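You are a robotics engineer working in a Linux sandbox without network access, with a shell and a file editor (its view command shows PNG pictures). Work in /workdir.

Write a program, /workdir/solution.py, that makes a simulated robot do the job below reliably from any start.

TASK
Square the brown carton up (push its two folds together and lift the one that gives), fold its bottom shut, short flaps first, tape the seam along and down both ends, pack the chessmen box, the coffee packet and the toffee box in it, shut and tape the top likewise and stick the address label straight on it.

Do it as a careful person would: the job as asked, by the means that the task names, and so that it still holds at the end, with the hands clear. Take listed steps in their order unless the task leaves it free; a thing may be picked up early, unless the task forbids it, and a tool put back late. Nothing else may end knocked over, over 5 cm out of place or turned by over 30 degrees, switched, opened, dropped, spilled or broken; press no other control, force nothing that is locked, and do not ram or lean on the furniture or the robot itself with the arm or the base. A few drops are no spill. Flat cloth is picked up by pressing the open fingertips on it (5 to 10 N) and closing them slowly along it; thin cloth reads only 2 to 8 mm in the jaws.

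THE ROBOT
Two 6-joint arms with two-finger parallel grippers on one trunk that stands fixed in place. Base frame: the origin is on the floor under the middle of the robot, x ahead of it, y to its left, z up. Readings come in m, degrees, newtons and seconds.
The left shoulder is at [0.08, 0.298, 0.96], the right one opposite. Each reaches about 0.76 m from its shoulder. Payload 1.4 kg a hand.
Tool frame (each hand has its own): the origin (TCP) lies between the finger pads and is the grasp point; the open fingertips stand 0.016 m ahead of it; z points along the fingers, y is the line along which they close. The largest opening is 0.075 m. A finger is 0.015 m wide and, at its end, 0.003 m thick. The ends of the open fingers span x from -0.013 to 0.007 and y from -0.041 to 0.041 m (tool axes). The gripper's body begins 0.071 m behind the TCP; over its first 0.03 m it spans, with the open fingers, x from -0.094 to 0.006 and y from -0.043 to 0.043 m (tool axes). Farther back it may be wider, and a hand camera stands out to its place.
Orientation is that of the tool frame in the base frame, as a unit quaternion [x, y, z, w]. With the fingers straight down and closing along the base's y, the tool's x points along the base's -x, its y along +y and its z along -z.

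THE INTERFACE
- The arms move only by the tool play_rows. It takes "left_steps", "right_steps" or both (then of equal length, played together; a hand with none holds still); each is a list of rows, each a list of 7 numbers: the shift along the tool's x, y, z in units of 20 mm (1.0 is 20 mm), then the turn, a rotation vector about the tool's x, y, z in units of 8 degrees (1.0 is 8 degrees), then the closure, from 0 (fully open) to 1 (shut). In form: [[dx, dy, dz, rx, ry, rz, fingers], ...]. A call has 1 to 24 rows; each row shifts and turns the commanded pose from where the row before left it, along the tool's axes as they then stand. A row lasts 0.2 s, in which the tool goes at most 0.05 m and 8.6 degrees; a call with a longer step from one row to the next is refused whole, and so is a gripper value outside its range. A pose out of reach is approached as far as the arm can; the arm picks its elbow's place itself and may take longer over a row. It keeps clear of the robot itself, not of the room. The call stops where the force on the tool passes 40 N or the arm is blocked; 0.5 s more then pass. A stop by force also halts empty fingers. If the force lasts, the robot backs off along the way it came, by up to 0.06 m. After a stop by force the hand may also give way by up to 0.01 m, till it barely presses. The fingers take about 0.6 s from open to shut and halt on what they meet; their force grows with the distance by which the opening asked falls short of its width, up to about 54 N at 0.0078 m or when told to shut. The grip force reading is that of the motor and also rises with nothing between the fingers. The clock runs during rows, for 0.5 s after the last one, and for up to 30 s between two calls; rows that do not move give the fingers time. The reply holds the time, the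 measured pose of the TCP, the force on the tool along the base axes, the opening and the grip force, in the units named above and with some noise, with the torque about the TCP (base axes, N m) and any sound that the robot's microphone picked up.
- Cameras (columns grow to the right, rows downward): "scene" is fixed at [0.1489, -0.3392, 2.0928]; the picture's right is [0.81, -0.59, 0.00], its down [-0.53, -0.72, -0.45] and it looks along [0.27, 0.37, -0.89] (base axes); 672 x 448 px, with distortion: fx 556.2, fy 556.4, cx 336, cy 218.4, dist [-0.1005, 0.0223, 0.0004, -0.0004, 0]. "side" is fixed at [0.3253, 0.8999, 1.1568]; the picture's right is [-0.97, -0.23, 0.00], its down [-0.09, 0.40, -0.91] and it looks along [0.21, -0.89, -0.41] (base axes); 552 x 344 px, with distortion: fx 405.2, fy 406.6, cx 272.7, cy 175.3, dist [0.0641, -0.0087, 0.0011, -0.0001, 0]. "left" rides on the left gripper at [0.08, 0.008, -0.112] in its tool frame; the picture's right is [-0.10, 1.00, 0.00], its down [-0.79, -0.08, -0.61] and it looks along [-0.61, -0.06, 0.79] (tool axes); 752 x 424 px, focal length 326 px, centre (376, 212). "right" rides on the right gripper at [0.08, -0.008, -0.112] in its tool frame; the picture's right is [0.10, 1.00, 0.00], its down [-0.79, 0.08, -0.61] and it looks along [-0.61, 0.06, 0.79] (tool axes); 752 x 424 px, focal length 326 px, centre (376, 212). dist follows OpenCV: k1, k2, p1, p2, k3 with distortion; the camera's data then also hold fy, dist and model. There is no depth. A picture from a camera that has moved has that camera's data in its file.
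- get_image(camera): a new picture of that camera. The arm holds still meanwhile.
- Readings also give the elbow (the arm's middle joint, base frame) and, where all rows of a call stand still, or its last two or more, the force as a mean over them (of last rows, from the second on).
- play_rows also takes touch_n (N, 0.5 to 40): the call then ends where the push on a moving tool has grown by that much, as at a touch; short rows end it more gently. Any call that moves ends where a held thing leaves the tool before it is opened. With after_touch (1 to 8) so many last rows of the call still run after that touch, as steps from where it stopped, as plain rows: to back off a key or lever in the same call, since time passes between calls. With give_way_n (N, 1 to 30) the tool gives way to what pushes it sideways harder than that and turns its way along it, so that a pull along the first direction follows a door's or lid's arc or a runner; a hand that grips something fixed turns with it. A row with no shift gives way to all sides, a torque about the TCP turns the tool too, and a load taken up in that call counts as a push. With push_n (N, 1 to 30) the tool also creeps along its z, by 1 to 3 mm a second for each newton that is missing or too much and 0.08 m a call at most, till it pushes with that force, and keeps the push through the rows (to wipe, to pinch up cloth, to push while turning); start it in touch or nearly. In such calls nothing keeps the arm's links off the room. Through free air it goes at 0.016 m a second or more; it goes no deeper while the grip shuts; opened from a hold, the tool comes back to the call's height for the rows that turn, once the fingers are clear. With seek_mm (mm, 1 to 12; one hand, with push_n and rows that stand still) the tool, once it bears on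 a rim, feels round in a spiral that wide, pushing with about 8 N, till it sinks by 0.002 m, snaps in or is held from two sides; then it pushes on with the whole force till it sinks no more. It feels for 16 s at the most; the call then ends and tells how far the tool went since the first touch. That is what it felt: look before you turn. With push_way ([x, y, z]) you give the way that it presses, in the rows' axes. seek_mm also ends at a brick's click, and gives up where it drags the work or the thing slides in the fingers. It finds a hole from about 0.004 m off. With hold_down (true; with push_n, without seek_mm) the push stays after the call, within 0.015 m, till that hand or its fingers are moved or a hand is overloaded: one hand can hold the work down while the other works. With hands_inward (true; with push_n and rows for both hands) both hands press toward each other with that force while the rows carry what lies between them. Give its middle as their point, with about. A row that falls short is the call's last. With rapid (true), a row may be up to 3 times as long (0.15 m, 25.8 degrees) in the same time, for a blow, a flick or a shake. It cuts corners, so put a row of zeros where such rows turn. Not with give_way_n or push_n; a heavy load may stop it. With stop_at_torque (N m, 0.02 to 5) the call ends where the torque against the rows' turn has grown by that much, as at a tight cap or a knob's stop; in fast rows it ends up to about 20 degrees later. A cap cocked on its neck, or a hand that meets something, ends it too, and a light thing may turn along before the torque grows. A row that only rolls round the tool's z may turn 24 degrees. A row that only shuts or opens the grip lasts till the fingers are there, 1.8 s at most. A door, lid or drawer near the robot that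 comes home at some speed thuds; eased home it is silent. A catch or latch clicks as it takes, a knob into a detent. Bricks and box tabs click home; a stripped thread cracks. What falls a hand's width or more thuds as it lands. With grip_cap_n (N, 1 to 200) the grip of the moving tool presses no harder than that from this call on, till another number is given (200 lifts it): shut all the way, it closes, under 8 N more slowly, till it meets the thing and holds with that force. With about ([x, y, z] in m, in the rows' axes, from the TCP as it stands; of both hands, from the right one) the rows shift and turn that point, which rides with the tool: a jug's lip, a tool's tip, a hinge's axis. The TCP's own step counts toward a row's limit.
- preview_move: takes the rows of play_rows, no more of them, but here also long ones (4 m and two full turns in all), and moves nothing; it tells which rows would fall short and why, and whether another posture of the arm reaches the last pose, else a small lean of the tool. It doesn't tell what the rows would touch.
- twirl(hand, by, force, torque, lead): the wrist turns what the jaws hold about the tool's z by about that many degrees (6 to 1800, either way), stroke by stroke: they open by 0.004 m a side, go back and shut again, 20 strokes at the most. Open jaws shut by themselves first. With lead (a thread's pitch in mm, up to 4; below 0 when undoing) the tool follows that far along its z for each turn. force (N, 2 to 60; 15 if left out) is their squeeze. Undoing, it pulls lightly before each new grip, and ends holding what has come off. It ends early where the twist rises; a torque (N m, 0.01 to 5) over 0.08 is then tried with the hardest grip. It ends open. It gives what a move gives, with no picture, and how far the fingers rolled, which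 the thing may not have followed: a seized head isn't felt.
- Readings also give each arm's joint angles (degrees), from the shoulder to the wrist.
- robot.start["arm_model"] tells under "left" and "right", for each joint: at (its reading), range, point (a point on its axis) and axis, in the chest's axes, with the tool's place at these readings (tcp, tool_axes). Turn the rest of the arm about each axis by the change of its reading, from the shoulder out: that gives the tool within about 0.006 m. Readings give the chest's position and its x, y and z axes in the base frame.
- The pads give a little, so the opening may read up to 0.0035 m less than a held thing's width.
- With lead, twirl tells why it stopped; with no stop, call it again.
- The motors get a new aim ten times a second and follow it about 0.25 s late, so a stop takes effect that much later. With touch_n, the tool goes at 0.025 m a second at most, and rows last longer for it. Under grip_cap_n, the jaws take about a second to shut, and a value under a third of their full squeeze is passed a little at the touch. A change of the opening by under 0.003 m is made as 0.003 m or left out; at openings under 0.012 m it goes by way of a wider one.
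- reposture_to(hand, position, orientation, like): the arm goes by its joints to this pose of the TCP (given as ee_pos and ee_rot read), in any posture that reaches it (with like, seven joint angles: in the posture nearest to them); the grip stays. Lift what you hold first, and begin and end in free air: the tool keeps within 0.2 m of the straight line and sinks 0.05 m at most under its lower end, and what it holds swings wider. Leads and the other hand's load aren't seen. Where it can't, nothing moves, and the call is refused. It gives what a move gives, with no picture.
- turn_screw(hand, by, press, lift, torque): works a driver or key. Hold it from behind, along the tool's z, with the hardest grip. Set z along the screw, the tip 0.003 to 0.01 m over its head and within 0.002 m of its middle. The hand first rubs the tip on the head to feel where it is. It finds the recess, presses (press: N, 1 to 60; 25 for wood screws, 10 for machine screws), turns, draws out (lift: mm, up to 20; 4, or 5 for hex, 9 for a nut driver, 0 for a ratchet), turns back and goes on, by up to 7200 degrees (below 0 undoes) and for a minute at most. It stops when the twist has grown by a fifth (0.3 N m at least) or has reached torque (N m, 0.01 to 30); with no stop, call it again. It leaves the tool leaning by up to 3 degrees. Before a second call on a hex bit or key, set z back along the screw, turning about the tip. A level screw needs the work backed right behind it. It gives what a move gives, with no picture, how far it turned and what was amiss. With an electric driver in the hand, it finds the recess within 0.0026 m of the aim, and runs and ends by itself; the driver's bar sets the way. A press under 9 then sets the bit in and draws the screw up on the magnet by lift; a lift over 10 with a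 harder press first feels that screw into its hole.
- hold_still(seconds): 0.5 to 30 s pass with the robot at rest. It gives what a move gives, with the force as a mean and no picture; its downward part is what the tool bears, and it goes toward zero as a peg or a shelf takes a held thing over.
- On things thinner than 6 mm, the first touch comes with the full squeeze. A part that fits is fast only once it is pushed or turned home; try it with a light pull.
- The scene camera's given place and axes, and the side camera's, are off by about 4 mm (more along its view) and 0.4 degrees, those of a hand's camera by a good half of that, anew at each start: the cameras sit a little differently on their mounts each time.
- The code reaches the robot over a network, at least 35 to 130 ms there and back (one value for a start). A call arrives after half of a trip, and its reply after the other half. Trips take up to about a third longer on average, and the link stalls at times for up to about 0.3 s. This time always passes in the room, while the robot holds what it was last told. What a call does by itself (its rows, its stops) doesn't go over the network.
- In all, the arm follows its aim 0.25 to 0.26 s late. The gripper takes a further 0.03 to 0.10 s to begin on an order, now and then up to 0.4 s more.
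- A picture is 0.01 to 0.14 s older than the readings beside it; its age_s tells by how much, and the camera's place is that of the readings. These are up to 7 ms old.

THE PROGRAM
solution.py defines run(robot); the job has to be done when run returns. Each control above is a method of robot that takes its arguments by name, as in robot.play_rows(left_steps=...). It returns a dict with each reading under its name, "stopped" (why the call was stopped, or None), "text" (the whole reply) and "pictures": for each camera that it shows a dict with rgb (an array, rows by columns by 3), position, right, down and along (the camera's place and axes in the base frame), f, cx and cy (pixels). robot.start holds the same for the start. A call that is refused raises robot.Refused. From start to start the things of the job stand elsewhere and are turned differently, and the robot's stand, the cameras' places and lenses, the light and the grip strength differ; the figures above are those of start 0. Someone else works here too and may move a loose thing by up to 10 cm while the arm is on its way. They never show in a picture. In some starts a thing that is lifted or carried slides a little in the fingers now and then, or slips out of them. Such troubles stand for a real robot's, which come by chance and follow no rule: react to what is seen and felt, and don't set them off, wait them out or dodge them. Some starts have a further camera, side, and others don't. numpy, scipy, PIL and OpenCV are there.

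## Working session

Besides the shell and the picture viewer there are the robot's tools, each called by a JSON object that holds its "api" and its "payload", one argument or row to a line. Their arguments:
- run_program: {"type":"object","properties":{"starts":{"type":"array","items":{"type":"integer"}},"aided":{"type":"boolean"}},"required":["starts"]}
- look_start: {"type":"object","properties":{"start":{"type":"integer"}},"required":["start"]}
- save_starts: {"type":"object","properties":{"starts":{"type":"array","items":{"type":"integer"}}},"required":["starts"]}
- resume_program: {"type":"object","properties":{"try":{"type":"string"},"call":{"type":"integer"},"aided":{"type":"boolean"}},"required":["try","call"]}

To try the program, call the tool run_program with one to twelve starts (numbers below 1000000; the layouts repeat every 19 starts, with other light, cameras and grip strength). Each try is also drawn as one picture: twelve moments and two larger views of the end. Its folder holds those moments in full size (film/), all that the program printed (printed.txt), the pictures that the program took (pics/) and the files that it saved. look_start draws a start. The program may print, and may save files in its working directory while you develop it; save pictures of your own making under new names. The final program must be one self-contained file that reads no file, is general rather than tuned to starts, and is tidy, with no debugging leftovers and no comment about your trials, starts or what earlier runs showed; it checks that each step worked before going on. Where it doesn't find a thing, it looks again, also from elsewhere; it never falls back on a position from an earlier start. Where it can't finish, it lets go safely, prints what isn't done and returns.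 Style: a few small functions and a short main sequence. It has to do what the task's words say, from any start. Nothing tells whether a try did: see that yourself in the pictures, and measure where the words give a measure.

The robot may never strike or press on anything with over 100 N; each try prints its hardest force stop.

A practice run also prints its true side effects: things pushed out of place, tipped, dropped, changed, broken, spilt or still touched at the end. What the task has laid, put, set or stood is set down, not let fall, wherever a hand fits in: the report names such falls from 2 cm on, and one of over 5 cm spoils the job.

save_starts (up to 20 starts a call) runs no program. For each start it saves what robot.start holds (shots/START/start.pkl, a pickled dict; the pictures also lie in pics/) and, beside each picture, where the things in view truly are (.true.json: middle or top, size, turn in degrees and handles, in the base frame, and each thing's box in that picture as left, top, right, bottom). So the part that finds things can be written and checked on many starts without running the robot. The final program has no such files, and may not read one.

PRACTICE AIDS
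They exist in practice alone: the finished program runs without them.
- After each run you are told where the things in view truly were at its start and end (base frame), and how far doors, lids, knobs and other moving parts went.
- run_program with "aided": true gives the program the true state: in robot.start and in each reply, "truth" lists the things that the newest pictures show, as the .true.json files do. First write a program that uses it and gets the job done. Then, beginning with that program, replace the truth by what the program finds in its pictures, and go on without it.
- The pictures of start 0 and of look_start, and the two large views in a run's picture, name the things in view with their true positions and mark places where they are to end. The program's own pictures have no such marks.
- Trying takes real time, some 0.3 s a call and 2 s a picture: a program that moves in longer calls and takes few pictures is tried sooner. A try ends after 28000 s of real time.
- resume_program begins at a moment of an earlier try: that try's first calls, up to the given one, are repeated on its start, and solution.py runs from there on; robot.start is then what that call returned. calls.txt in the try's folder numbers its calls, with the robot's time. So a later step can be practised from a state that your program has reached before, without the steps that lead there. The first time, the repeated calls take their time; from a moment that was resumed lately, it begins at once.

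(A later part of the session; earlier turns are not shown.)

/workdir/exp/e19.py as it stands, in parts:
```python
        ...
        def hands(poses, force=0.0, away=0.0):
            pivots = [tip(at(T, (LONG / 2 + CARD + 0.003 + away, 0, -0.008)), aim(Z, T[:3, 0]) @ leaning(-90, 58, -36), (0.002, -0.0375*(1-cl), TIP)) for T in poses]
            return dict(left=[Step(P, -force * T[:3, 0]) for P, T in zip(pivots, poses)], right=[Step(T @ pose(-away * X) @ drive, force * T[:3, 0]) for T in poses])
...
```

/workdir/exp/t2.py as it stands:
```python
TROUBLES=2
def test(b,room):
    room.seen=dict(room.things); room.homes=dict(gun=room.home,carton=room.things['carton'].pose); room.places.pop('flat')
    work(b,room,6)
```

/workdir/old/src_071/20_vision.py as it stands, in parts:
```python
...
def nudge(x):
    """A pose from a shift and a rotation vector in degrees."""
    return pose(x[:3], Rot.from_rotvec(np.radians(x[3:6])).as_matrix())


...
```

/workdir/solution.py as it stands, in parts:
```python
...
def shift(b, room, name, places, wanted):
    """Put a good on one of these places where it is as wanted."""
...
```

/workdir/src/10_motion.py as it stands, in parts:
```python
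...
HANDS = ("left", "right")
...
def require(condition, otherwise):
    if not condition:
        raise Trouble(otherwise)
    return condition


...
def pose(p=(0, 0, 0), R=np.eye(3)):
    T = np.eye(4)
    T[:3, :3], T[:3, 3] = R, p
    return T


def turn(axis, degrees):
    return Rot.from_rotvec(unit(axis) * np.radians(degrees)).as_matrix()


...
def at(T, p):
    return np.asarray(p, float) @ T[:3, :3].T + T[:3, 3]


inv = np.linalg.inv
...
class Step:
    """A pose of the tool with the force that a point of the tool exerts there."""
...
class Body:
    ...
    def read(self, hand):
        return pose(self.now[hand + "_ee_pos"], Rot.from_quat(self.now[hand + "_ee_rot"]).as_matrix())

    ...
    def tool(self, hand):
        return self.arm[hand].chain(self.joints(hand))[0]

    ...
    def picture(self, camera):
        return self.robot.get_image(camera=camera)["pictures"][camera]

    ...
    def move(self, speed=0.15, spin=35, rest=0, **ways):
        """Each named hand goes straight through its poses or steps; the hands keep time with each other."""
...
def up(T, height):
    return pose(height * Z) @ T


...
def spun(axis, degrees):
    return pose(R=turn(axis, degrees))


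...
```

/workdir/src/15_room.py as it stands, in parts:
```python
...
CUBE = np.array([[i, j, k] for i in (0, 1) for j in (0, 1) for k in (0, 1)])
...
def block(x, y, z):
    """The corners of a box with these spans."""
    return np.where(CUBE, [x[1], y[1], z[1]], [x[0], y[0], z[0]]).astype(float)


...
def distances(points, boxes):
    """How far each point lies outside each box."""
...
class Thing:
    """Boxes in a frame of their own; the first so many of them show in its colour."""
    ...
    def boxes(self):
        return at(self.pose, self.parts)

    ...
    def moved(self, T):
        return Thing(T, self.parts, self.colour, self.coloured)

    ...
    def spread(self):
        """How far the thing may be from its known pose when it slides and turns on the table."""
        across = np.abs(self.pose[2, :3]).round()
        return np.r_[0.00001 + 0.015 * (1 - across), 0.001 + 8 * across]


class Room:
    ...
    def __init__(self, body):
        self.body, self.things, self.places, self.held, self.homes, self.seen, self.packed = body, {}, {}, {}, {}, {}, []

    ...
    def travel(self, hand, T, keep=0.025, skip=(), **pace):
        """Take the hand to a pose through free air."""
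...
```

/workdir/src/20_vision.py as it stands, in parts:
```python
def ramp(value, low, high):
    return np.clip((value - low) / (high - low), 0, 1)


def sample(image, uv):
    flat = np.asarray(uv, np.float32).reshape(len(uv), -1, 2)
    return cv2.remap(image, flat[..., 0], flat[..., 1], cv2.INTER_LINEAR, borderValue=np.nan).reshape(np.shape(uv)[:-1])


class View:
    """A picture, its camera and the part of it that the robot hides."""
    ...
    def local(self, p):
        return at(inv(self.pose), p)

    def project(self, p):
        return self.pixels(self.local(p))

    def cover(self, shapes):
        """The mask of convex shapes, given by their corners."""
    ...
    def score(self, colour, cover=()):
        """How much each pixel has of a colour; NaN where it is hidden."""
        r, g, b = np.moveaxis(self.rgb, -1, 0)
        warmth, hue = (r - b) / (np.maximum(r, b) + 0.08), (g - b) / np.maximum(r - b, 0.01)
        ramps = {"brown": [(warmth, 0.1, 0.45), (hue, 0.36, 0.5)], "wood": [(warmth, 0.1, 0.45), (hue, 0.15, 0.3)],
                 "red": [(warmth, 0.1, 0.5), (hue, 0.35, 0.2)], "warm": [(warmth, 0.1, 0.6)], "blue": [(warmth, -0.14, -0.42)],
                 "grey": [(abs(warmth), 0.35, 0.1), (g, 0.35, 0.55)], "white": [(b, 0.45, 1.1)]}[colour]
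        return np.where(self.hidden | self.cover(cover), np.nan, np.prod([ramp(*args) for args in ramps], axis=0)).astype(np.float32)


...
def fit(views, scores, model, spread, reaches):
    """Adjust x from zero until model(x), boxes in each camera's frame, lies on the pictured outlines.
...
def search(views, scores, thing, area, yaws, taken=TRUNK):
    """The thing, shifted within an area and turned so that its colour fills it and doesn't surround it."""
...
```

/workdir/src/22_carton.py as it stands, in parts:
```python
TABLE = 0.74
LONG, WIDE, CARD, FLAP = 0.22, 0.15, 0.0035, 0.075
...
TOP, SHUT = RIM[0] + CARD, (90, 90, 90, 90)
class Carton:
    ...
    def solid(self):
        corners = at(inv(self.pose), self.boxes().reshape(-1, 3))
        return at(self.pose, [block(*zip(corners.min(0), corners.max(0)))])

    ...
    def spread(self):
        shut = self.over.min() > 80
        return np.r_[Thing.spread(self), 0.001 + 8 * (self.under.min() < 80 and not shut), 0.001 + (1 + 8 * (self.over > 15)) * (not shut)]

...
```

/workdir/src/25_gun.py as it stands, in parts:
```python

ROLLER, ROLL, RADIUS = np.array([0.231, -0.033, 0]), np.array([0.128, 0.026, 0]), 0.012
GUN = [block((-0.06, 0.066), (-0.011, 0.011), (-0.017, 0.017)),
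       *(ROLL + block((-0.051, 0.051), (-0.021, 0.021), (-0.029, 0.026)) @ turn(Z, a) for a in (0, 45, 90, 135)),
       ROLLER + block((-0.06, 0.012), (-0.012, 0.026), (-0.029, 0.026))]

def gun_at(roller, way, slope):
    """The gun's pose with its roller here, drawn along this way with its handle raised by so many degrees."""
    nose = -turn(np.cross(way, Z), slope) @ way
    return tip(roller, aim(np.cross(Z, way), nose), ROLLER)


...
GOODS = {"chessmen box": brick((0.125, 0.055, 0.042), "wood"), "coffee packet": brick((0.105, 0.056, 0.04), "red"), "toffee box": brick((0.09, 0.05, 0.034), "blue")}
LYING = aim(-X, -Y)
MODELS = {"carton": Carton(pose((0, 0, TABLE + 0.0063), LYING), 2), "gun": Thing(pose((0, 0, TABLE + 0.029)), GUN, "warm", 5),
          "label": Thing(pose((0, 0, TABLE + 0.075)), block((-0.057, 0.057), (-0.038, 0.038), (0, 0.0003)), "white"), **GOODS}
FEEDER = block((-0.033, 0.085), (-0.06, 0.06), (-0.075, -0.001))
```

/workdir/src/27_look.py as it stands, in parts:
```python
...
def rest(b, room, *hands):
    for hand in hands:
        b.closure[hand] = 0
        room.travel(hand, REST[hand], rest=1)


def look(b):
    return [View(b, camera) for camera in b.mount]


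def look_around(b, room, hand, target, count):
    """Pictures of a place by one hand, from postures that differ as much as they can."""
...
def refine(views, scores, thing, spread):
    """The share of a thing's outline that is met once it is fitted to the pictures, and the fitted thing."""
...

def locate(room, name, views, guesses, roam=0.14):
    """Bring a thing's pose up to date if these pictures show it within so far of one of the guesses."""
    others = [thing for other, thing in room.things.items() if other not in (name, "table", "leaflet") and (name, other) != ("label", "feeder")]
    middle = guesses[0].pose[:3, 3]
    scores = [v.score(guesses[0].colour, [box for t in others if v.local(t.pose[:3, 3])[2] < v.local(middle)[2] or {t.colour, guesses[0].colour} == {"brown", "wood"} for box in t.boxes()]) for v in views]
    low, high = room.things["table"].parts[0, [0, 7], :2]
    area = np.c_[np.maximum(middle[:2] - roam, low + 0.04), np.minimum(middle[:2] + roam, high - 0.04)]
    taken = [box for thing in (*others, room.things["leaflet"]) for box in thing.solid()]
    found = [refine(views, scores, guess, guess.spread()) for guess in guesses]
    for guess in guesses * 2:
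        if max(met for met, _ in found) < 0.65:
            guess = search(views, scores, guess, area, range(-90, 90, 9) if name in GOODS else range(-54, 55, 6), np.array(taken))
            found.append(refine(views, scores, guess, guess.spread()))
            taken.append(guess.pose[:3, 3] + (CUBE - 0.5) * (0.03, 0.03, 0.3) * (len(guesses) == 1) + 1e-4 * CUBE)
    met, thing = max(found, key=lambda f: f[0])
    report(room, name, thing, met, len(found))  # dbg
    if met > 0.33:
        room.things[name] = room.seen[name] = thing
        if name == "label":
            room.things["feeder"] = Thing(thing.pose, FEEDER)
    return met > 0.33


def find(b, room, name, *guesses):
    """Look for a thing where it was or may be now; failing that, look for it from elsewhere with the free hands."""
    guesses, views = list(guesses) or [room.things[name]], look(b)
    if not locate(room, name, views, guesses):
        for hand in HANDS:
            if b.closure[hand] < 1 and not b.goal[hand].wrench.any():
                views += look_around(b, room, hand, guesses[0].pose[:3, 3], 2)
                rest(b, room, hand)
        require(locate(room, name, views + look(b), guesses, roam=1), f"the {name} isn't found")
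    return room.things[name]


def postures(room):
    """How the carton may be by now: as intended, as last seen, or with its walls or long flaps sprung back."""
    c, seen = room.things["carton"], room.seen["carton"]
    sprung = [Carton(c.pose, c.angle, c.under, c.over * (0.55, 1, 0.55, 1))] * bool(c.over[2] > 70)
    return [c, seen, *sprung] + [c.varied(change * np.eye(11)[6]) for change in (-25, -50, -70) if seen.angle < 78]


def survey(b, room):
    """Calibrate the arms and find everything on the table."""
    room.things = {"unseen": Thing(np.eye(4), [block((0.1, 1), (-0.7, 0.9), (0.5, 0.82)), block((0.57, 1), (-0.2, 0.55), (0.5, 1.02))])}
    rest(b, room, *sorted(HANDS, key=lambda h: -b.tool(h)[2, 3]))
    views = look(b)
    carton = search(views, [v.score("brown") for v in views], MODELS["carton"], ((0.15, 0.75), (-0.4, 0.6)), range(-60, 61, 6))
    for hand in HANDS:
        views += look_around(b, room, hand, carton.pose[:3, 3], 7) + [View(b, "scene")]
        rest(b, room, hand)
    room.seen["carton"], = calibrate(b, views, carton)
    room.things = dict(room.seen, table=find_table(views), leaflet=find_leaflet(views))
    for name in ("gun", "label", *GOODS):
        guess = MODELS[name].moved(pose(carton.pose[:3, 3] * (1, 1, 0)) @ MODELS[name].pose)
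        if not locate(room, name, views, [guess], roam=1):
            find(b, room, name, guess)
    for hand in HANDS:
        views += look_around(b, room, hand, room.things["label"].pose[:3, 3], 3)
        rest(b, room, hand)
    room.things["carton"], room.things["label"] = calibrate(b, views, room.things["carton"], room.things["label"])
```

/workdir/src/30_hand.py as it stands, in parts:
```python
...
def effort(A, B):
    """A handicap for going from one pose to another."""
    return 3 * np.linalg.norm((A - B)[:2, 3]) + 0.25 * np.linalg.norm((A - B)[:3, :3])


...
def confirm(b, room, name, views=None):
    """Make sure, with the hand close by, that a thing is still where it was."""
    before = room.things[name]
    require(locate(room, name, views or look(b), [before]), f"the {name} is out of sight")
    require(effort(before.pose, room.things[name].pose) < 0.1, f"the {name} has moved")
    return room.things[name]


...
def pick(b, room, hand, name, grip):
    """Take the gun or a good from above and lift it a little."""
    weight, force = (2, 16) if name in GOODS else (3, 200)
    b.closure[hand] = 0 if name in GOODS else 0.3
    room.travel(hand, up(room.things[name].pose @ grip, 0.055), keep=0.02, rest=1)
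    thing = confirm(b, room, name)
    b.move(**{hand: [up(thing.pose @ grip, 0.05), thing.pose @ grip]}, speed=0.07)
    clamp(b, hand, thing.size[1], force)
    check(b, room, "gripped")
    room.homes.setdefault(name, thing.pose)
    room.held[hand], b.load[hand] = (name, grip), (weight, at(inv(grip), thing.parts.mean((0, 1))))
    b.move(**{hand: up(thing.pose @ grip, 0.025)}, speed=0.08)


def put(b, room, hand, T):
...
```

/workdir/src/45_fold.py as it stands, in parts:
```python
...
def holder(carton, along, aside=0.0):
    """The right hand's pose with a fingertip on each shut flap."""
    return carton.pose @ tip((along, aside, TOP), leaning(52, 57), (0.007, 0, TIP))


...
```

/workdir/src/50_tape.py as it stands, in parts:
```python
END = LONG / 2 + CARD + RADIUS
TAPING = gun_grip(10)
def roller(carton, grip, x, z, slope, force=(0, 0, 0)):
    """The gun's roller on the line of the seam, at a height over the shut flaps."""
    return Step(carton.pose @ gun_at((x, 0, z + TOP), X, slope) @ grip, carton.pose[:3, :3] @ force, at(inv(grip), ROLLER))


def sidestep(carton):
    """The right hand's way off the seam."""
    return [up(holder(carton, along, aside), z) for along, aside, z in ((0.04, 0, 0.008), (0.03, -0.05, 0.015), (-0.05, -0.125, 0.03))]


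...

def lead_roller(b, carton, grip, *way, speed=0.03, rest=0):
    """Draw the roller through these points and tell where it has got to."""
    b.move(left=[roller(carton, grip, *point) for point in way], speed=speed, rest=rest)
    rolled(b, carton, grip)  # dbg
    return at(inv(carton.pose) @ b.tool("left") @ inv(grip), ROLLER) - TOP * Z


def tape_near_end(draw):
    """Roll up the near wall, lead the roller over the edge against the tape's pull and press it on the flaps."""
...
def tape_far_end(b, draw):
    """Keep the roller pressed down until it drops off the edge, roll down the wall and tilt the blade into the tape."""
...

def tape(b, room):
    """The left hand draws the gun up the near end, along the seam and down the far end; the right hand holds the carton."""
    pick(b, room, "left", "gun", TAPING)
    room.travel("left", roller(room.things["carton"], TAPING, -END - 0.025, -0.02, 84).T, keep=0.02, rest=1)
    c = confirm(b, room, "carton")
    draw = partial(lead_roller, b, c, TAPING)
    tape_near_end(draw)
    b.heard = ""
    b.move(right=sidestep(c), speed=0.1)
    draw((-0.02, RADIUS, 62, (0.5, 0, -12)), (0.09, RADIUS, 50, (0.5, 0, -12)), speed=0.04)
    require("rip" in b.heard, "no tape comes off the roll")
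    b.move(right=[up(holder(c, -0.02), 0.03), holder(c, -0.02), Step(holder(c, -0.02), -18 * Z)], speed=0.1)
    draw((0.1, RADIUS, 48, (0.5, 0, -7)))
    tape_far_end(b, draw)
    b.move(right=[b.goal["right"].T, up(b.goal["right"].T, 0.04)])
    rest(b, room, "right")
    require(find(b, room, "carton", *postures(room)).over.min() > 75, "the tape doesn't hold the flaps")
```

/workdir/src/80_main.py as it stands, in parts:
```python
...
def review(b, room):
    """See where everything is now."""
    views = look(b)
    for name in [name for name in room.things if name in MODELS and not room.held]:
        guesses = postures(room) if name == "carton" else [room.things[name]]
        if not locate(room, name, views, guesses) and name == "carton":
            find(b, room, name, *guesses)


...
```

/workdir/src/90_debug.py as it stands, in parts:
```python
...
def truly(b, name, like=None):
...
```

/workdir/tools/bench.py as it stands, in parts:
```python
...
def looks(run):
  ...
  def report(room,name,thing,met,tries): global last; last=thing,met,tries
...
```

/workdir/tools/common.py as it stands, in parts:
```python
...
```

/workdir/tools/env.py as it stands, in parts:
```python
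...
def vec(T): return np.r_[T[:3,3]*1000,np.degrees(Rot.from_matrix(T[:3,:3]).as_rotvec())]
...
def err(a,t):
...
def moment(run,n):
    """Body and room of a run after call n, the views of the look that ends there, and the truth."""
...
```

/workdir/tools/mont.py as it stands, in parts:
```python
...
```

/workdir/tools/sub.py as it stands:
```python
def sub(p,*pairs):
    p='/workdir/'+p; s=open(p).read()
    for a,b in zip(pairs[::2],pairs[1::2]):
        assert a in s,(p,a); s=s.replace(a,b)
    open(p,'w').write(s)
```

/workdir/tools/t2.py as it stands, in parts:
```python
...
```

View /workdir/v/a.png

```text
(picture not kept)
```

```bash
cd /workdir; cat > /tmp/t.py <<'P'
exec(open('/workdir/tools/env.py').read())
exec(open('/workdir/tools/bench.py').read().split("if __name__")[0].split('import time')[1])
D=[]
for run in ('20','22','25','28','29','34'):
    run='075_start'+run; shift=None
    for n in looks(run)[::3]:
        b,room,V,T=moment(run,n)
        if shift is None: shift=pose((room.things['carton'].pose-truly(b,'carton',room.things['carton']).pose)[:3,3]*(1,1,0))
        tr={k:t.moved(shift@t.pose) for k in room.things if k in MODELS and (t:=truly(b,k,room.things[k]))}
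        for name in GOODS:
            if name in tr and abs(tr[name].pose[2,3]-GOODS[name].pose[2,3])<0.003:
                t=tr[name]; others=[o for k,o in {**room.things,**tr}.items() if k not in (name,'table','leaflet')]
                cov=[v.hidden|v.cover([bx for o in others if v.local(o.pose[:3,3])[2]<v.local(t.pose[:3,3])[2] or {o.colour,t.colour}=={'brown','wood'} for bx in o.boxes()]) for v in V]
                D.append((name,run[-2:],n,V,cov,t))
def sc(v,cov,t,ramps,close):
    r,g,b=np.moveaxis(v.rgb,-1,0)
    w,h=(r-b)/(np.maximum(r,b)+0.08),(g-b)/np.maximum(r-b,0.01)
    s=np.float32(ramp(w,*ramps[0])*(ramp(h,*ramps[1]) if len(ramps)>1 else 1))
    k=int(np.clip(close*v.focal[0]/max(v.local(t.pose[:3,3])[2],0.1),0,30))|1
    if close: s=cv2.morphologyEx(s,cv2.MORPH_CLOSE,np.ones((k,k)))
    return np.where(cov,np.nan,s).astype(np.float32)
for name,variants in (('toffee box',[((-0.14,-0.42),),((-0.08,-0.3),),((-0.04,-0.22),)]),('chessmen box',[((0.1,0.45),(0.15,0.3)),((0.15,0.55),(0.15,0.3))]),('coffee packet',[((0.1,0.5),(0.35,0.2)),((0.1,0.4),(0.45,0.25))])):
  for ramps,close in product(variants,(0,0.016)):
    rng=np.random.default_rng(0); A=[]
    for nm,run,n,V,cov,t in D:
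        if nm!=name: continue
        g=t.moved(pose(turn(Z,rng.uniform(0,360))@X*0.006)@t.pose@spun(Z,rng.normal()*2))
        met,f=refine(V,[sc(v,c,t,ramps,close) for v,c in zip(V,cov)],g,g.spread()); e=err(f,t); A.append((np.hypot(*e[:2]),abs(e[3]),met))
    A=np.array(A); print(name[:6],ramps,close,len(A),'mm',np.percentile(A[:,0],(50,90,100)).round(1),'deg',np.percentile(A[:,1],(50,90,100)).round(1),'met',np.percentile(A[:,2],(3,10,50)).round(2))
P
time python3 /tmp/t.py
```

```text
toffee ((-0.14, -0.42),) 0 65 mm [ 3.8  6.1 10.6] deg [1.2 4.3 7.1] met [0.34 0.42 0.58]
toffee ((-0.14, -0.42),) 0.016 65 mm [ 3.9  6.3 10.5] deg [1.2 4.2 6.3] met [0.34 0.39 0.58]
toffee ((-0.08, -0.3),) 0 65 mm [2.5 3.3 8.4] deg [0.8 2.5 4.1] met [0.49 0.64 0.81]
toffee ((-0.08, -0.3),) 0.016 65 mm [2.6 3.3 8.5] deg [0.8 2.7 3.9] met [0.5  0.57 0.8 ]
toffee ((-0.04, -0.22),) 0 65 mm [2.  3.4 8.5] deg [0.5 1.7 3.9] met [0.68 0.76 0.89]
toffee ((-0.04, -0.22),) 0.016 65 mm [2.  3.2 8.6] deg [0.6 1.7 3.9] met [0.67 0.72 0.88]
chessm ((0.1, 0.45), (0.15, 0.3)) 0 55 mm [ 2.9  5.5 13.2] deg [1.1 3.4 6. ] met [0.5  0.59 0.74]
chessm ((0.1, 0.45), (0.15, 0.3)) 0.016 55 mm [ 3.1  5.7 13. ] deg [0.9 3.1 6.5] met [0.44 0.53 0.74]
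chessm ((0.15, 0.55), (0.15, 0.3)) 0 55 mm [ 3.4  7.3 15. ] deg [1.2 3.3 7.6] met [0.42 0.52 0.68]
chessm ((0.15, 0.55), (0.15, 0.3)) 0.016 55 mm [ 3.7  7.8 14.7] deg [1.3 3.9 6. ] met [0.36 0.45 0.63]
coffee ((0.1, 0.5), (0.35, 0.2)) 0 61 mm [ 2.   6.  14.7] deg [0.9 3.  4.1] met [0.16 0.59 0.88]
coffee ((0.1, 0.5), (0.35, 0.2)) 0.016 61 mm [ 2.   6.  14.7] deg [1.2 3.3 4.3] met [0.16 0.58 0.9 ]
coffee ((0.1, 0.4), (0.45, 0.25)) 0 61 mm [ 2.1  5.4 14.4] deg [1.1 2.8 3.9] met [0.16 0.68 0.96]
coffee ((0.1, 0.4), (0.45, 0.25)) 0.016 61 mm [ 2.2  5.  14.4] deg [1.2 2.7 3.9] met [0.16 0.67 0.96]
real	0m53.599s
user	0m49.618s
sys	0m3.242s
```

```bash
cd /workdir; python3 - <<'P'
s=open('/tmp/t.py').read()
a=s.index("for name,variants in"); z=s.index("\n",a)
s=s[:a]+"for name,variants in (('chessmen box',[((0.08,0.32),(0.15,0.3)),((0.08,0.32),(0.05,0.25)),((0.05,0.25),(0.1,0.25))]),('coffee packet',[((0.08,0.35),(0.35,0.2)),((0.08,0.35),(0.4,0.25))])):"+s[z:]
s=s.replace("(0,0.016)","(0,)")
s+='''
for name in GOODS:
    H=[]
    for nm,run,n,V,cov,t in D:
        if nm==name:
            for v,c in zip(V,cov):
                m=cv2.erode(np.uint8(v.cover(t.boxes())),np.ones((5,5)))&~c>0
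                if m.sum()>100:
                    r,g,b=v.rgb[m].T; H.append((np.median((r-b)/(np.maximum(r,b)+0.08)),np.median((g-b)/np.maximum(r-b,0.01))))
    print(name,np.percentile(H,(3,25,50,75,97),axis=0).T.round(2))
'''
open('/tmp/t.py','w').write(s)
P
python3 /tmp/t.py
```

```text
chessm ((0.08, 0.32), (0.15, 0.3)) 0 55 mm [2.3 4.2 6.9] deg [0.7 2.8 5.3] met [0.48 0.64 0.81]
chessm ((0.08, 0.32), (0.05, 0.25)) 0 55 mm [2.2 4.1 6.8] deg [0.6 2.8 5.4] met [0.5  0.67 0.79]
chessm ((0.05, 0.25), (0.1, 0.25)) 0 55 mm [1.9 3.6 5.5] deg [0.7 2.  5.1] met [0.52 0.55 0.77]
coffee ((0.08, 0.35), (0.35, 0.2)) 0 61 mm [ 2.2  3.6 14. ] deg [1.1 2.1 3.9] met [0.16 0.73 0.97]
coffee ((0.08, 0.35), (0.4, 0.25)) 0 61 mm [ 2.2  3.5 14. ] deg [1.1 2.2 3.9] met [0.16 0.73 0.96]
chessmen box [[0.38 0.43 0.47 0.5  0.58]
 [0.34 0.4  0.41 0.43 0.46]]
coffee packet [[0.45 0.49 0.56 0.6  0.68]
 [0.03 0.05 0.06 0.08 0.12]]
toffee box [[ -0.58  -0.47  -0.41  -0.35  -0.26]
 [-34.14 -26.35 -22.1  -17.25  -8.47]]
```

```bash
cd /workdir; python3 - <<'P'
import sys; sys.path.insert(0,'tools')
from sub import sub
sub('src/20_vision.py','''        ramps = {"brown": [(warmth, 0.1, 0.45), (hue, 0.36, 0.5)], "wood": [(warmth, 0.1, 0.45), (hue, 0.15, 0.3)],
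                 "red": [(warmth, 0.1, 0.5), (hue, 0.35, 0.2)], "warm": [(warmth, 0.1, 0.6)], "blue": [(warmth, -0.14, -0.42)],
                 "grey": [(abs(warmth), 0.35, 0.1), (g, 0.35, 0.55)], "white": [(b, 0.45, 1.1)]}[colour]''',
'''        ramps = {"brown": [(warmth, 0.1, 0.45), (hue, 0.36, 0.5)], "wood": [(warmth, 0.08, 0.32), (hue, 0.15, 0.3)],
                 "red": [(warmth, 0.08, 0.35), (hue, 0.35, 0.2)], "warm": [(warmth, 0.1, 0.6)], "blue": [(warmth, -0.04, -0.22)],
                 "tape": [(warmth, 0, 1)], "grey": [(abs(warmth), 0.35, 0.1), (g, 0.35, 0.55)], "white": [(b, 0.45, 1.1)]}[colour]''')
s=open('/tmp/t.py').read()
s=s[:s.index("for name,variants in")].replace("for name in GOODS:","for name in ['gun']:").replace("GOODS[name].pose","MODELS[name].pose").replace("[::3]","[::2]")
s+='''
def disc(r,z,n,c):
    w=r*np.tan(np.pi/2/n)
    return [c+block((-r,r),(-w,w),z)@turn(Z,a) for a in np.arange(n)*180/n]
def parts(x):
    c=np.array([.1275+x[0],.027+x[1],0]); R=np.array([.231+x[2],-.033+x[3],0])
    return np.array([block((-.06+x[4],.06+x[5]),(-.011-x[6],.011+x[6]),(-.017-x[7],.017+x[7]))]+disc(.052+x[8],(-.025+x[9],.024+x[10]),5,c)+disc(.012+x[11],(-.025+x[9],.02+x[12]),2,R)[:1])
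E=[(v,sc(v,c,t,((0.1,0.5),),0),inv(v.pose)@t.pose) for nm,run,n,V,cov,t in D[::2] for v,c in zip(V,cov)]
x,met=fit([e[0] for e in E],[e[1] for e in E],lambda x:[at(e[2],parts(x)) for e in E],np.full(13,.003),(0.008,0.006,0.006))
print((x*1000).round(1),met)
for tag,P,ramps in (('old',GUN[:5],(0.1,0.6)),('old',GUN[:5],(0.1,0.45)),('new',parts(x),(0.1,0.5)),('new-roller',parts(x)[:-1],(0.1,0.5))):
    rng=np.random.default_rng(0); A=[]
    for nm,run,n,V,cov,t in D:
        g=Thing(pose(turn(Z,rng.uniform(0,360))@X*0.006)@t.pose@spun(Z,rng.normal()*2),P)
        met,f=refine(V,[sc(v,c,t,(ramps,),0) for v,c in zip(V,cov)],g,g.spread()); e=err(f,t); A.append((np.hypot(*e[:2]),abs(e[3]),met))
    A=np.array(A); print(tag,ramps,len(A),'mm',np.percentile(A[:,0],(50,90,100)).round(1),'deg',np.percentile(A[:,1],(50,90,100)).round(1),'met',np.percentile(A[:,2],(3,10,50)).round(2))
'''
open('/tmp/t2.py','w').write(s)
P
time python3 /tmp/t2.py
```

```text
[ 3.   0.6  2.2  3.6  1.7  6.2 -0.9 -3.2 -0.5 -1.2  3.2 -1.3  0.4] 0.6569555717407137
old (0.1, 0.6) 105 mm [ 5.1  8.1 12.5] deg [1.2 2.8 4.7] met [0.41 0.45 0.6 ]
old (0.1, 0.45) 105 mm [ 4.8  8.1 10.7] deg [1.2 2.7 4.5] met [0.41 0.46 0.61]
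new (0.1, 0.5) 105 mm [ 1.   5.4 12.6] deg [0.3 1.5 3.5] met [0.46 0.5  0.62]
new-roller (0.1, 0.5) 105 mm [1.3 5.1 8.3] deg [0.5 2.3 3.9] met [0.5  0.53 0.72]
real	1m11.065s
user	1m8.248s
sys	0m2.004s
```

```bash
cd /workdir; python3 - <<'P'
import sys; sys.path.insert(0,'tools')
from sub import sub
s=open('src/25_gun.py').read()
a=s.index('ROLLER, ROLL'); z=s.index('def gun_at')
s=s[:a]+'''def disc(radius, z, n):
    """So many boxes, laid across each other, that together are nearly round."""
    half = radius * np.tan(np.pi / 2 / n)
    return np.array([block((-radius, radius), (-half, half), z) @ turn(Z, 180 * k / n) for k in range(n)])


ROLLER, ROLL, RADIUS = np.array([0.231, -0.033, 0]), np.array([0.128, 0.027, 0]), 0.012
GUN = [block((-0.06, 0.064), (-0.0105, 0.0105), (-0.014, 0.014)), *(ROLL + disc(0.0515, (-0.026, 0.027), 5)), ROLLER + block((-0.06, 0.012), (-0.012, 0.026), (-0.029, 0.026))]


'''+s[z:]
open('src/25_gun.py','w').write(s)
sub('src/20_vision.py','"warm": [(warmth, 0.1, 0.6)]','"warm": [(warmth, 0.1, 0.5)]')
sub('src/50_tape.py','''def lead_roller''','''def actual_grip(view, tool):
    """How the gun sits in the left hand, from the rims of its hub and its roll in that hand's picture."""
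    rims = ROLL + disc(HUB[0], (HUB[1] - 0.0003, HUB[1]), 12), ROLL + disc(HUB[2], (HUB[3] - 0.0003, HUB[3]), 12)
    view.hidden[:] = False
    x, met = fit([view] * 2, [view.score("red"), view.score("warm")], lambda x: [view.local(at(tool @ nudge(x) @ inv(TAPING), rim)) for rim in rims],
                 np.array([0.008, 0.0005, 0.005, 0.5, 6, 0.5]), (0.016, 0.012, 0.008, 0.004, 0.002, 0.001))
    print("   gun in hand", (x * [1e3, 1e3, 1e3, 1, 1, 1]).round(1), round(met, 2))  # dbg
    require(met > 0.4 and abs(x[4]) < 9 and abs(x[0]) < 0.018, "the tape gun has slid in the fingers")
    return TAPING @ inv(nudge(x))


def lead_roller''')
P
cat > /tmp/t.py <<'P'
exec(open('/workdir/tools/env.py').read())
import io,contextlib
M=[('20',265),('20',314),('20',365),('20',387),('22',210),('22',232),('22',265),('22',287)]
D=[]
for run,n in M:
    b,room,V,T=moment('075_start'+run,n); D.append(([v for v in V if v.camera=='left'][0],b.tool('left')))
for HUB in ((.0368,.0244,.0525,.0242),(.0368,.025,.0525,.0245),(.0372,.024,.053,.0238),(.0375,.0235,.0535,.0232),(.0365,.026,.053,.024),(.037,.025,.053,.024)):
    with contextlib.redirect_stdout(io.StringIO()): G=[TAPING@inv(actual_grip(*d)) for d in D]
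    print(HUB,'pitch',np.round([vec(g)[4] for g in G],1),'rz',np.round([(at(g,ROLLER)-ROLLER)[2]*1000 for g in G]),'rx',np.round([(at(g,ROLLER)-ROLLER)[0]*1000 for g in G]))
P
python3 /tmp/t.py
```

```text
(0.0368, 0.0244, 0.0525, 0.0242) pitch [ 0.2  4.7  2.7  2.8 -0.4 -0.5 -0.2 -0.6] rz [  2. -13.  -6.  -6.   1.   2.  -1.   1.] rx [ 1.  8.  2.  2. -0. -0.  0. -0.]
(0.0368, 0.025, 0.0525, 0.0245) pitch [ 0.7  5.2  3.1  3.3 -0.  -0.1  0.4 -0.2] rz [  0. -14.  -7.  -7.  -0.   0.  -3.  -0.] rx [ 1.  8.  2.  2. -0. -0. -0. -0.]
(0.0372, 0.024, 0.053, 0.0238) pitch [ 0.4  5.   2.9  3.  -0.2 -0.3  0.1 -0.4] rz [  1. -14.  -7.  -6.   0.   1.  -2.   0.] rx [ 2.  9.  2.  2. -0.  0.  0.  0.]
(0.0375, 0.0235, 0.0535, 0.0232) pitch [ 0.3  4.8  2.9  3.  -0.3 -0.3  0.1 -0.5] rz [  1. -14.  -7.  -7.   0.   1.  -2.  -0.] rx [2. 9. 3. 3. 0. 0. 1. 1.]
(0.0365, 0.026, 0.053, 0.024) pitch [ 0.3  3.2  2.2  2.2 -0.8 -0.8 -0.5 -0.8] rz [ -0. -11.  -6.  -6.   0.   1.  -2.  -0.] rx [ 1.  9.  2.  2. -0. -0.  0. -0.]
(0.037, 0.025, 0.053, 0.024) pitch [ 0.9  5.1  3.1  3.2  0.  -0.   0.4 -0.1] rz [ -1. -15.  -8.  -8.  -1.  -0.  -3.  -1.] rx [ 1.  9.  2.  2. -0. -0.  0.  0.]
```

```bash
cd /workdir; python3 - <<'P'
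import sys; sys.path.insert(0,'tools')
from sub import sub
sub('src/50_tape.py','ROLL + disc(HUB[0], (HUB[1] - 0.0003, HUB[1]), 12), ROLL + disc(HUB[2], (HUB[3] - 0.0003, HUB[3]), 12)','ROLL + disc(0.0368, (0.0247, 0.025), 12), ROLL + disc(0.0525, (0.0242, 0.0245), 12)')
s=open('src/50_tape.py').read()
s=s[:s.index('def tape(b, room)')]+'''def bare_spots(views, carton):
    """How many places along the seam and down its ends show plain card."""
    spots = [((x, 0, TOP), Z) for x in np.arange(-0.095, 0.1, 0.005)] + [((end * (LONG / 2 + CARD), 0, TOP - z), end * X) for end in (-1, 1) for z in (0.018, 0.024, 0.03)]
    middles, normals = np.moveaxis(spots, 1, 0)
    points, contrasts = at(carton.pose, middles[:, None] + np.outer((-0.011, 0.011, -0.045, 0.045), Y)), []
    for view in views:
        rays = at(inv(carton.pose), view.pose[:3, 3]) - middles
        facing = (rays * normals).sum(1) > 0.35 * np.linalg.norm(rays, axis=1)
        contrasts.append(np.where(facing, sample(view.score("tape"), view.project(points)) @ (0.5, 0.5, -0.5, -0.5), np.nan))
    print("   tape", (100 * np.nan_to_num(np.fmax.reduce(contrasts), nan=0.99)[[*range(0, 39, 4), *range(39, 45)]]).astype(int))  # dbg
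    return (np.fmax.reduce(contrasts) < 0.08).sum()


def tape(b, room):
    """The left hand draws the gun up the near end, along the seam and down the far end; the right hand holds the carton."""
    rest(b, room, "left")
    c = find(b, room, "carton")
    pick(b, room, "left", "gun", TAPING)
    room.travel("left", roller(c, TAPING, -END - 0.025, -0.02, 84).T, keep=0.02, rest=1)
    draw = partial(lead_roller, b, c, actual_grip(View(b, "left"), b.tool("left")))
    tape_near_end(draw)
    b.heard = ""
    b.move(right=sidestep(c), speed=0.1)
    draw((-0.02, RADIUS, 62, (0.5, 0, -12)), (0.09, RADIUS, 50, (0.5, 0, -12)), speed=0.04)
    require("rip" in b.heard, "no tape comes off the roll")
    b.move(right=[up(holder(c, -0.02), 0.03), holder(c, -0.02), Step(holder(c, -0.02), -18 * Z)], speed=0.1)
    draw((0.1, RADIUS, 48, (0.5, 0, -7)))
    tape_far_end(b, draw)
    b.move(right=[b.goal["right"].T, up(b.goal["right"].T, 0.04)])
    rest(b, room, "right")
    put(b, room, "left", room.things["gun"].pose)
    rest(b, room, "left")
    views = look(b)
    require(bare_spots(views, confirm(b, room, "carton", views)) < 2, "the tape has a gap")
'''
open('src/50_tape.py','w').write(s)
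sub('src/27_look.py','GUN, "warm", 5)','GUN, "warm", 6)')
sub('src/22_carton.py','0.001 + 8 * (self.under.min() < 80 and not shut)','0.001 + (8 if self.under.min() < 80 and not shut else 0.5)')
s=open('src/27_look.py').read()
a=s.index('def locate'); z=s.index('def postures')
s=s[:a]+'''def locate(room, name, views, guesses, roam=0.14):
    """Bring a thing's pose up to date if these pictures show it within so far of one of the guesses, the likeliest first."""
    def rated(guess, rank):
        met, thing = refine(views, scores, guess, guess.spread())
        free = distances(np.array([[*thing.pose[:2, 3], TABLE + 0.004]]), solids).min() > 0
        return free * met - 0.03 * min(rank, 2) - 0.1 * (min(effort(thing.pose, g.pose) for g in guesses) > 0.1), thing

    others = [thing for other, thing in room.things.items() if other not in (name, "table", "leaflet", *room.lost) and (name, other) != ("label", "feeder")]
    middle, colour = guesses[0].pose[:3, 3], guesses[0].colour
    scores = [v.score(colour, [box for t in others if v.local(t.pose[:3, 3])[2] < v.local(middle)[2] or {t.colour, colour} == {"brown", "wood"} for box in t.boxes()]) for v in views]
    low, high = room.things["table"].parts[0, [0, 7], :2]
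    area = np.c_[np.maximum(middle[:2] - roam, low + 0.04), np.minimum(middle[:2] + roam, high - 0.04)]
    taken = solids = np.concatenate([thing.solid() for thing in (*others, room.things["leaflet"])])
    yaws = range(-90, 90, 9) if name in GOODS else range(-180, 180, 8) if name in room.lost else range(-54, 55, 6)
    found = [rated(guess, rank) for rank, guess in enumerate(guesses)]
    for rank, guess in [*enumerate(guesses)] * 2:
        if max(met for met, _ in found) < 0.6:
            guess = search(views, scores, guess, area, yaws, taken)
            found.append(rated(guess, rank))
            taken = np.r_[taken, [guess.pose[:3, 3] + (CUBE - 0.5) * (0.03, 0.03, 0.3)]] if rank == len(guesses) - 1 else taken
    met, thing = max(found, key=lambda f: f[0])
    report(room, name, thing, met, len(found))  # dbg
    if met > 0.33:
        room.things[name] = room.seen[name] = thing
        room.lost.discard(name)
        if name == "label":
            room.things["feeder"] = Thing(thing.pose, FEEDER)
    return met > 0.33


def find(b, room, name, *guesses):
    """Look for a thing where it was or may be now; failing that, look for it everywhere, also from elsewhere with the free hands."""
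    guesses, views = list(guesses) or [room.things[name]], look(b)
    if not locate(room, name, views, guesses):
        room.lost.add(name)
        if not locate(room, name, views, guesses, roam=1):
            for hand in HANDS:
                if b.closure[hand] < 1 and not b.goal[hand].wrench.any():
                    views += look_around(b, room, hand, guesses[0].pose[:3, 3], 2)
                    rest(b, room, hand)
            require(locate(room, name, views + look(b), guesses, roam=1), f"the {name} isn't found")
    return room.things[name]


'''+s[z:]
open('src/27_look.py','w').write(s)
sub('src/15_room.py','''        self.body, self.things, self.places, self.held, self.homes, self.seen, self.packed = body, {}, {}, {}, {}, {}, []''',
'''        self.body, self.packed, self.lost = body, [], set()
        self.things, self.places, self.held, self.homes, self.seen = {}, {}, {}, {}, {}''')
sub('src/30_hand.py','''    before = room.things[name]
    require(locate''','''    before = room.things[name]
    room.lost.add(name)
    require(locate''','''    room.homes.setdefault(name, thing.pose)
''','''    room.homes.setdefault(name, thing.pose)
    room.lost.add(name)
''')
sub('src/80_main.py','''and name == "carton":
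            find''','''and name in ("carton", *room.lost):
            find''')
P
sed -n '/^== 3/,$p' runs/075_start29/printed.txt | grep -v "^ *$" | sed 's/  */ /g' | cut -c1-220 | head -24; grep "^place\|^flat" runs/075_start29/printed.txt
```

```text
== 3 stand it up #209 t=422 cpu=60
 see #216 carton met=0.84/2 [0.406 0.138 0.819] yaw=-89.0 z=0.00 a=94 un=[0 0 0 0] ov=[0 0 0 0] err=[-2 -1 0] -0.2 a1
 see #221 carton met=0.79/1 [0.406 0.138 0.819] yaw=-89.1 z=0.00 a=94 un=[0 0 0 0] ov=[ 0 1 -1 0] err=[-2 -1 0] -0.3 a1
 stood #227 [0.457 0.175 0.895] yaw=46.4 z=0.86 a=81 un=[-1 1 1 14] ov=[-32 0 1 0] | r [16 30 51] 12d F=[-1 4 14] o=2.6 
 see #233 carton met=0.07/3 [0.339 0.047 0.866] yaw=47.7 z=1.00 a=94 un=[0 0 0 0] ov=[-1 0 0 1] err=[ -16 -114 -21] -53.1 a15
 see #248 carton met=0.08/3 [ 0.972 -0.083 0.866] yaw=-4.1 z=1.00 a=93 un=[0 0 0 0] ov=[-1 0 0 1] err=[ 511 -265 -1] 76.4 a14
Trouble: the carton isn't found
 at step/stand/release/find/require #248 [75.0, 74.6] 
 see #255 carton met=0.18/6 [0.498 0.176 0.819] yaw=-70.1 z=0.00 a=89 un=[0 0 0 0] ov=[ 0 1 -1 0] err=[ 37 -6 -48] 10.4 a-11
 see #259 carton met=0.18/6 [0.498 0.177 0.819] yaw=-70.0 z=0.00 a=90 un=[0 0 0 0] ov=[ 0 1 -1 0] err=[ 37 -5 -48] 10.5 a-10
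 see #274 carton met=0.16/6 [0.498 0.175 0.819] yaw=-70.1 z=0.00 a=87 un=[0 0 0 0] ov=[ 0 1 -1 0] err=[ 37 -7 -48] 10.5 a-14
Trouble: the carton isn't found
 at review/find/require #274 [75.0, 74.6] 
 see #281 carton met=0.18/6 [0.498 0.175 0.819] yaw=-70.0 z=0.00 a=89 un=[0 0 0 0] ov=[ 0 1 -1 0] err=[ 37 -6 -48] 10.5 a-12
 see #285 carton met=0.18/6 [0.498 0.176 0.819] yaw=-70.1 z=0.00 a=91 un=[0 0 0 0] ov=[ 0 1 -1 0] err=[ 37 -6 -48] 10.4 a-10
 see #300 carton met=0.16/6 [0.498 0.175 0.819] yaw=-70.2 z=0.00 a=86 un=[0 0 0 0] ov=[ 0 1 -1 0] err=[ 37 -6 -48] 10.3 a-15
Trouble: the carton isn't found
 at review/find/require #300 [75.0, 74.6] 
 see #307 carton met=0.18/6 [0.498 0.176 0.819] yaw=-70.5 z=0.00 a=90 un=[0 0 0 0] ov=[ 0 1 -1 0] err=[ 37 -6 -48] 10.0 a-11
 see #311 carton met=0.18/6 [0.498 0.175 0.819] yaw=-70.4 z=0.00 a=88 un=[0 0 0 0] ov=[ 0 1 -1 0] err=[ 37 -6 -48] 10.1 a-13
 see #326 carton met=0.17/6 [0.498 0.176 0.818] yaw=-70.5 z=0.00 a=86 un=[0 0 0 0] ov=[ 0 1 -1 0] err=[ 37 -5 -48] 10.1 a-15
Trouble: the carton isn't found
 at review/find/require #326 [75.0, 74.6] 
 see #333 carton met=0.19/6 [0.498 0.176 0.819] yaw=-70.4 z=0.00 a=90 un=[0 0 0 0] ov=[ 0 1 -1 0] err=[ 37 -6 -48] 10.2 a-11
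place work [0.4  0.15] 44 (0.51, 0.13)
place lying [0.41 0.18] 103 (1.0, 0.26)
place packing [0.38 0.28] 44 (1.0, 0.0)
flat [0.4  0.28] 6 0.2 False (0.47, 0.68)Traceback (most recent call last):
  File "<stdin>", line 41, in <module>
  File "/workdir/tools/sub.py", line 4, in sub
    assert a in s,(p,a); s=s.replace(a,b)
           ^^^^^^
AssertionError: ('/workdir/src/27_look.py', 'GUN, "warm", 5)')
```

```bash
cd /workdir; grep -n '"warm", [56]' src/*.py | cut -c1-60; grep -c bare_spots src/50_tape.py; head -5 src/27_look.py; cat src/25_gun.py | tail -14 | cut -c1-100
```

```text
src/25_gun.py:30:MODELS = {"carton": Carton(pose((0, 0, TABL
2


def viewpoint(target, azimuth, slant, distance, roll=0):
    """The tool's pose from which its camera sees the target beyond the fingertips."""
    return back(pose(target, leaning(azimuth, slant) @ turn(Z, roll)), distance) @ inv(pose((0.08, 0, -0.112), aim((-0.36, 0, 0.93), X)))
def gun_grip(lean, facing=1):
    """The tool's pose in the gun's frame, with its camera toward the nose or (facing -1) away from 
    return tip((0.055 if facing > 0 else 0.005 + 0.001 * lean, 0, -0.019), turn(Y, -lean) @ aim(-Z, 


def brick(size, colour):
    return Thing(pose((0, 0, TABLE + size[2] / 2)), (CUBE - 0.5) * size, colour)


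GOODS = {"chessmen box": brick((0.125, 0.055, 0.042), "wood"), "coffee packet": brick((0.105, 0.056,
LYING = aim(-X, -Y)
MODELS = {"carton": Carton(pose((0, 0, TABLE + 0.0063), LYING), 2), "gun": Thing(pose((0, 0, TABLE +
          "label": Thing(pose((0, 0, TABLE + 0.075)), block((-0.057, 0.057), (-0.038, 0.038), (0, 0.
FEEDER = block((-0.033, 0.085), (-0.06, 0.06), (-0.075, -0.001))
```

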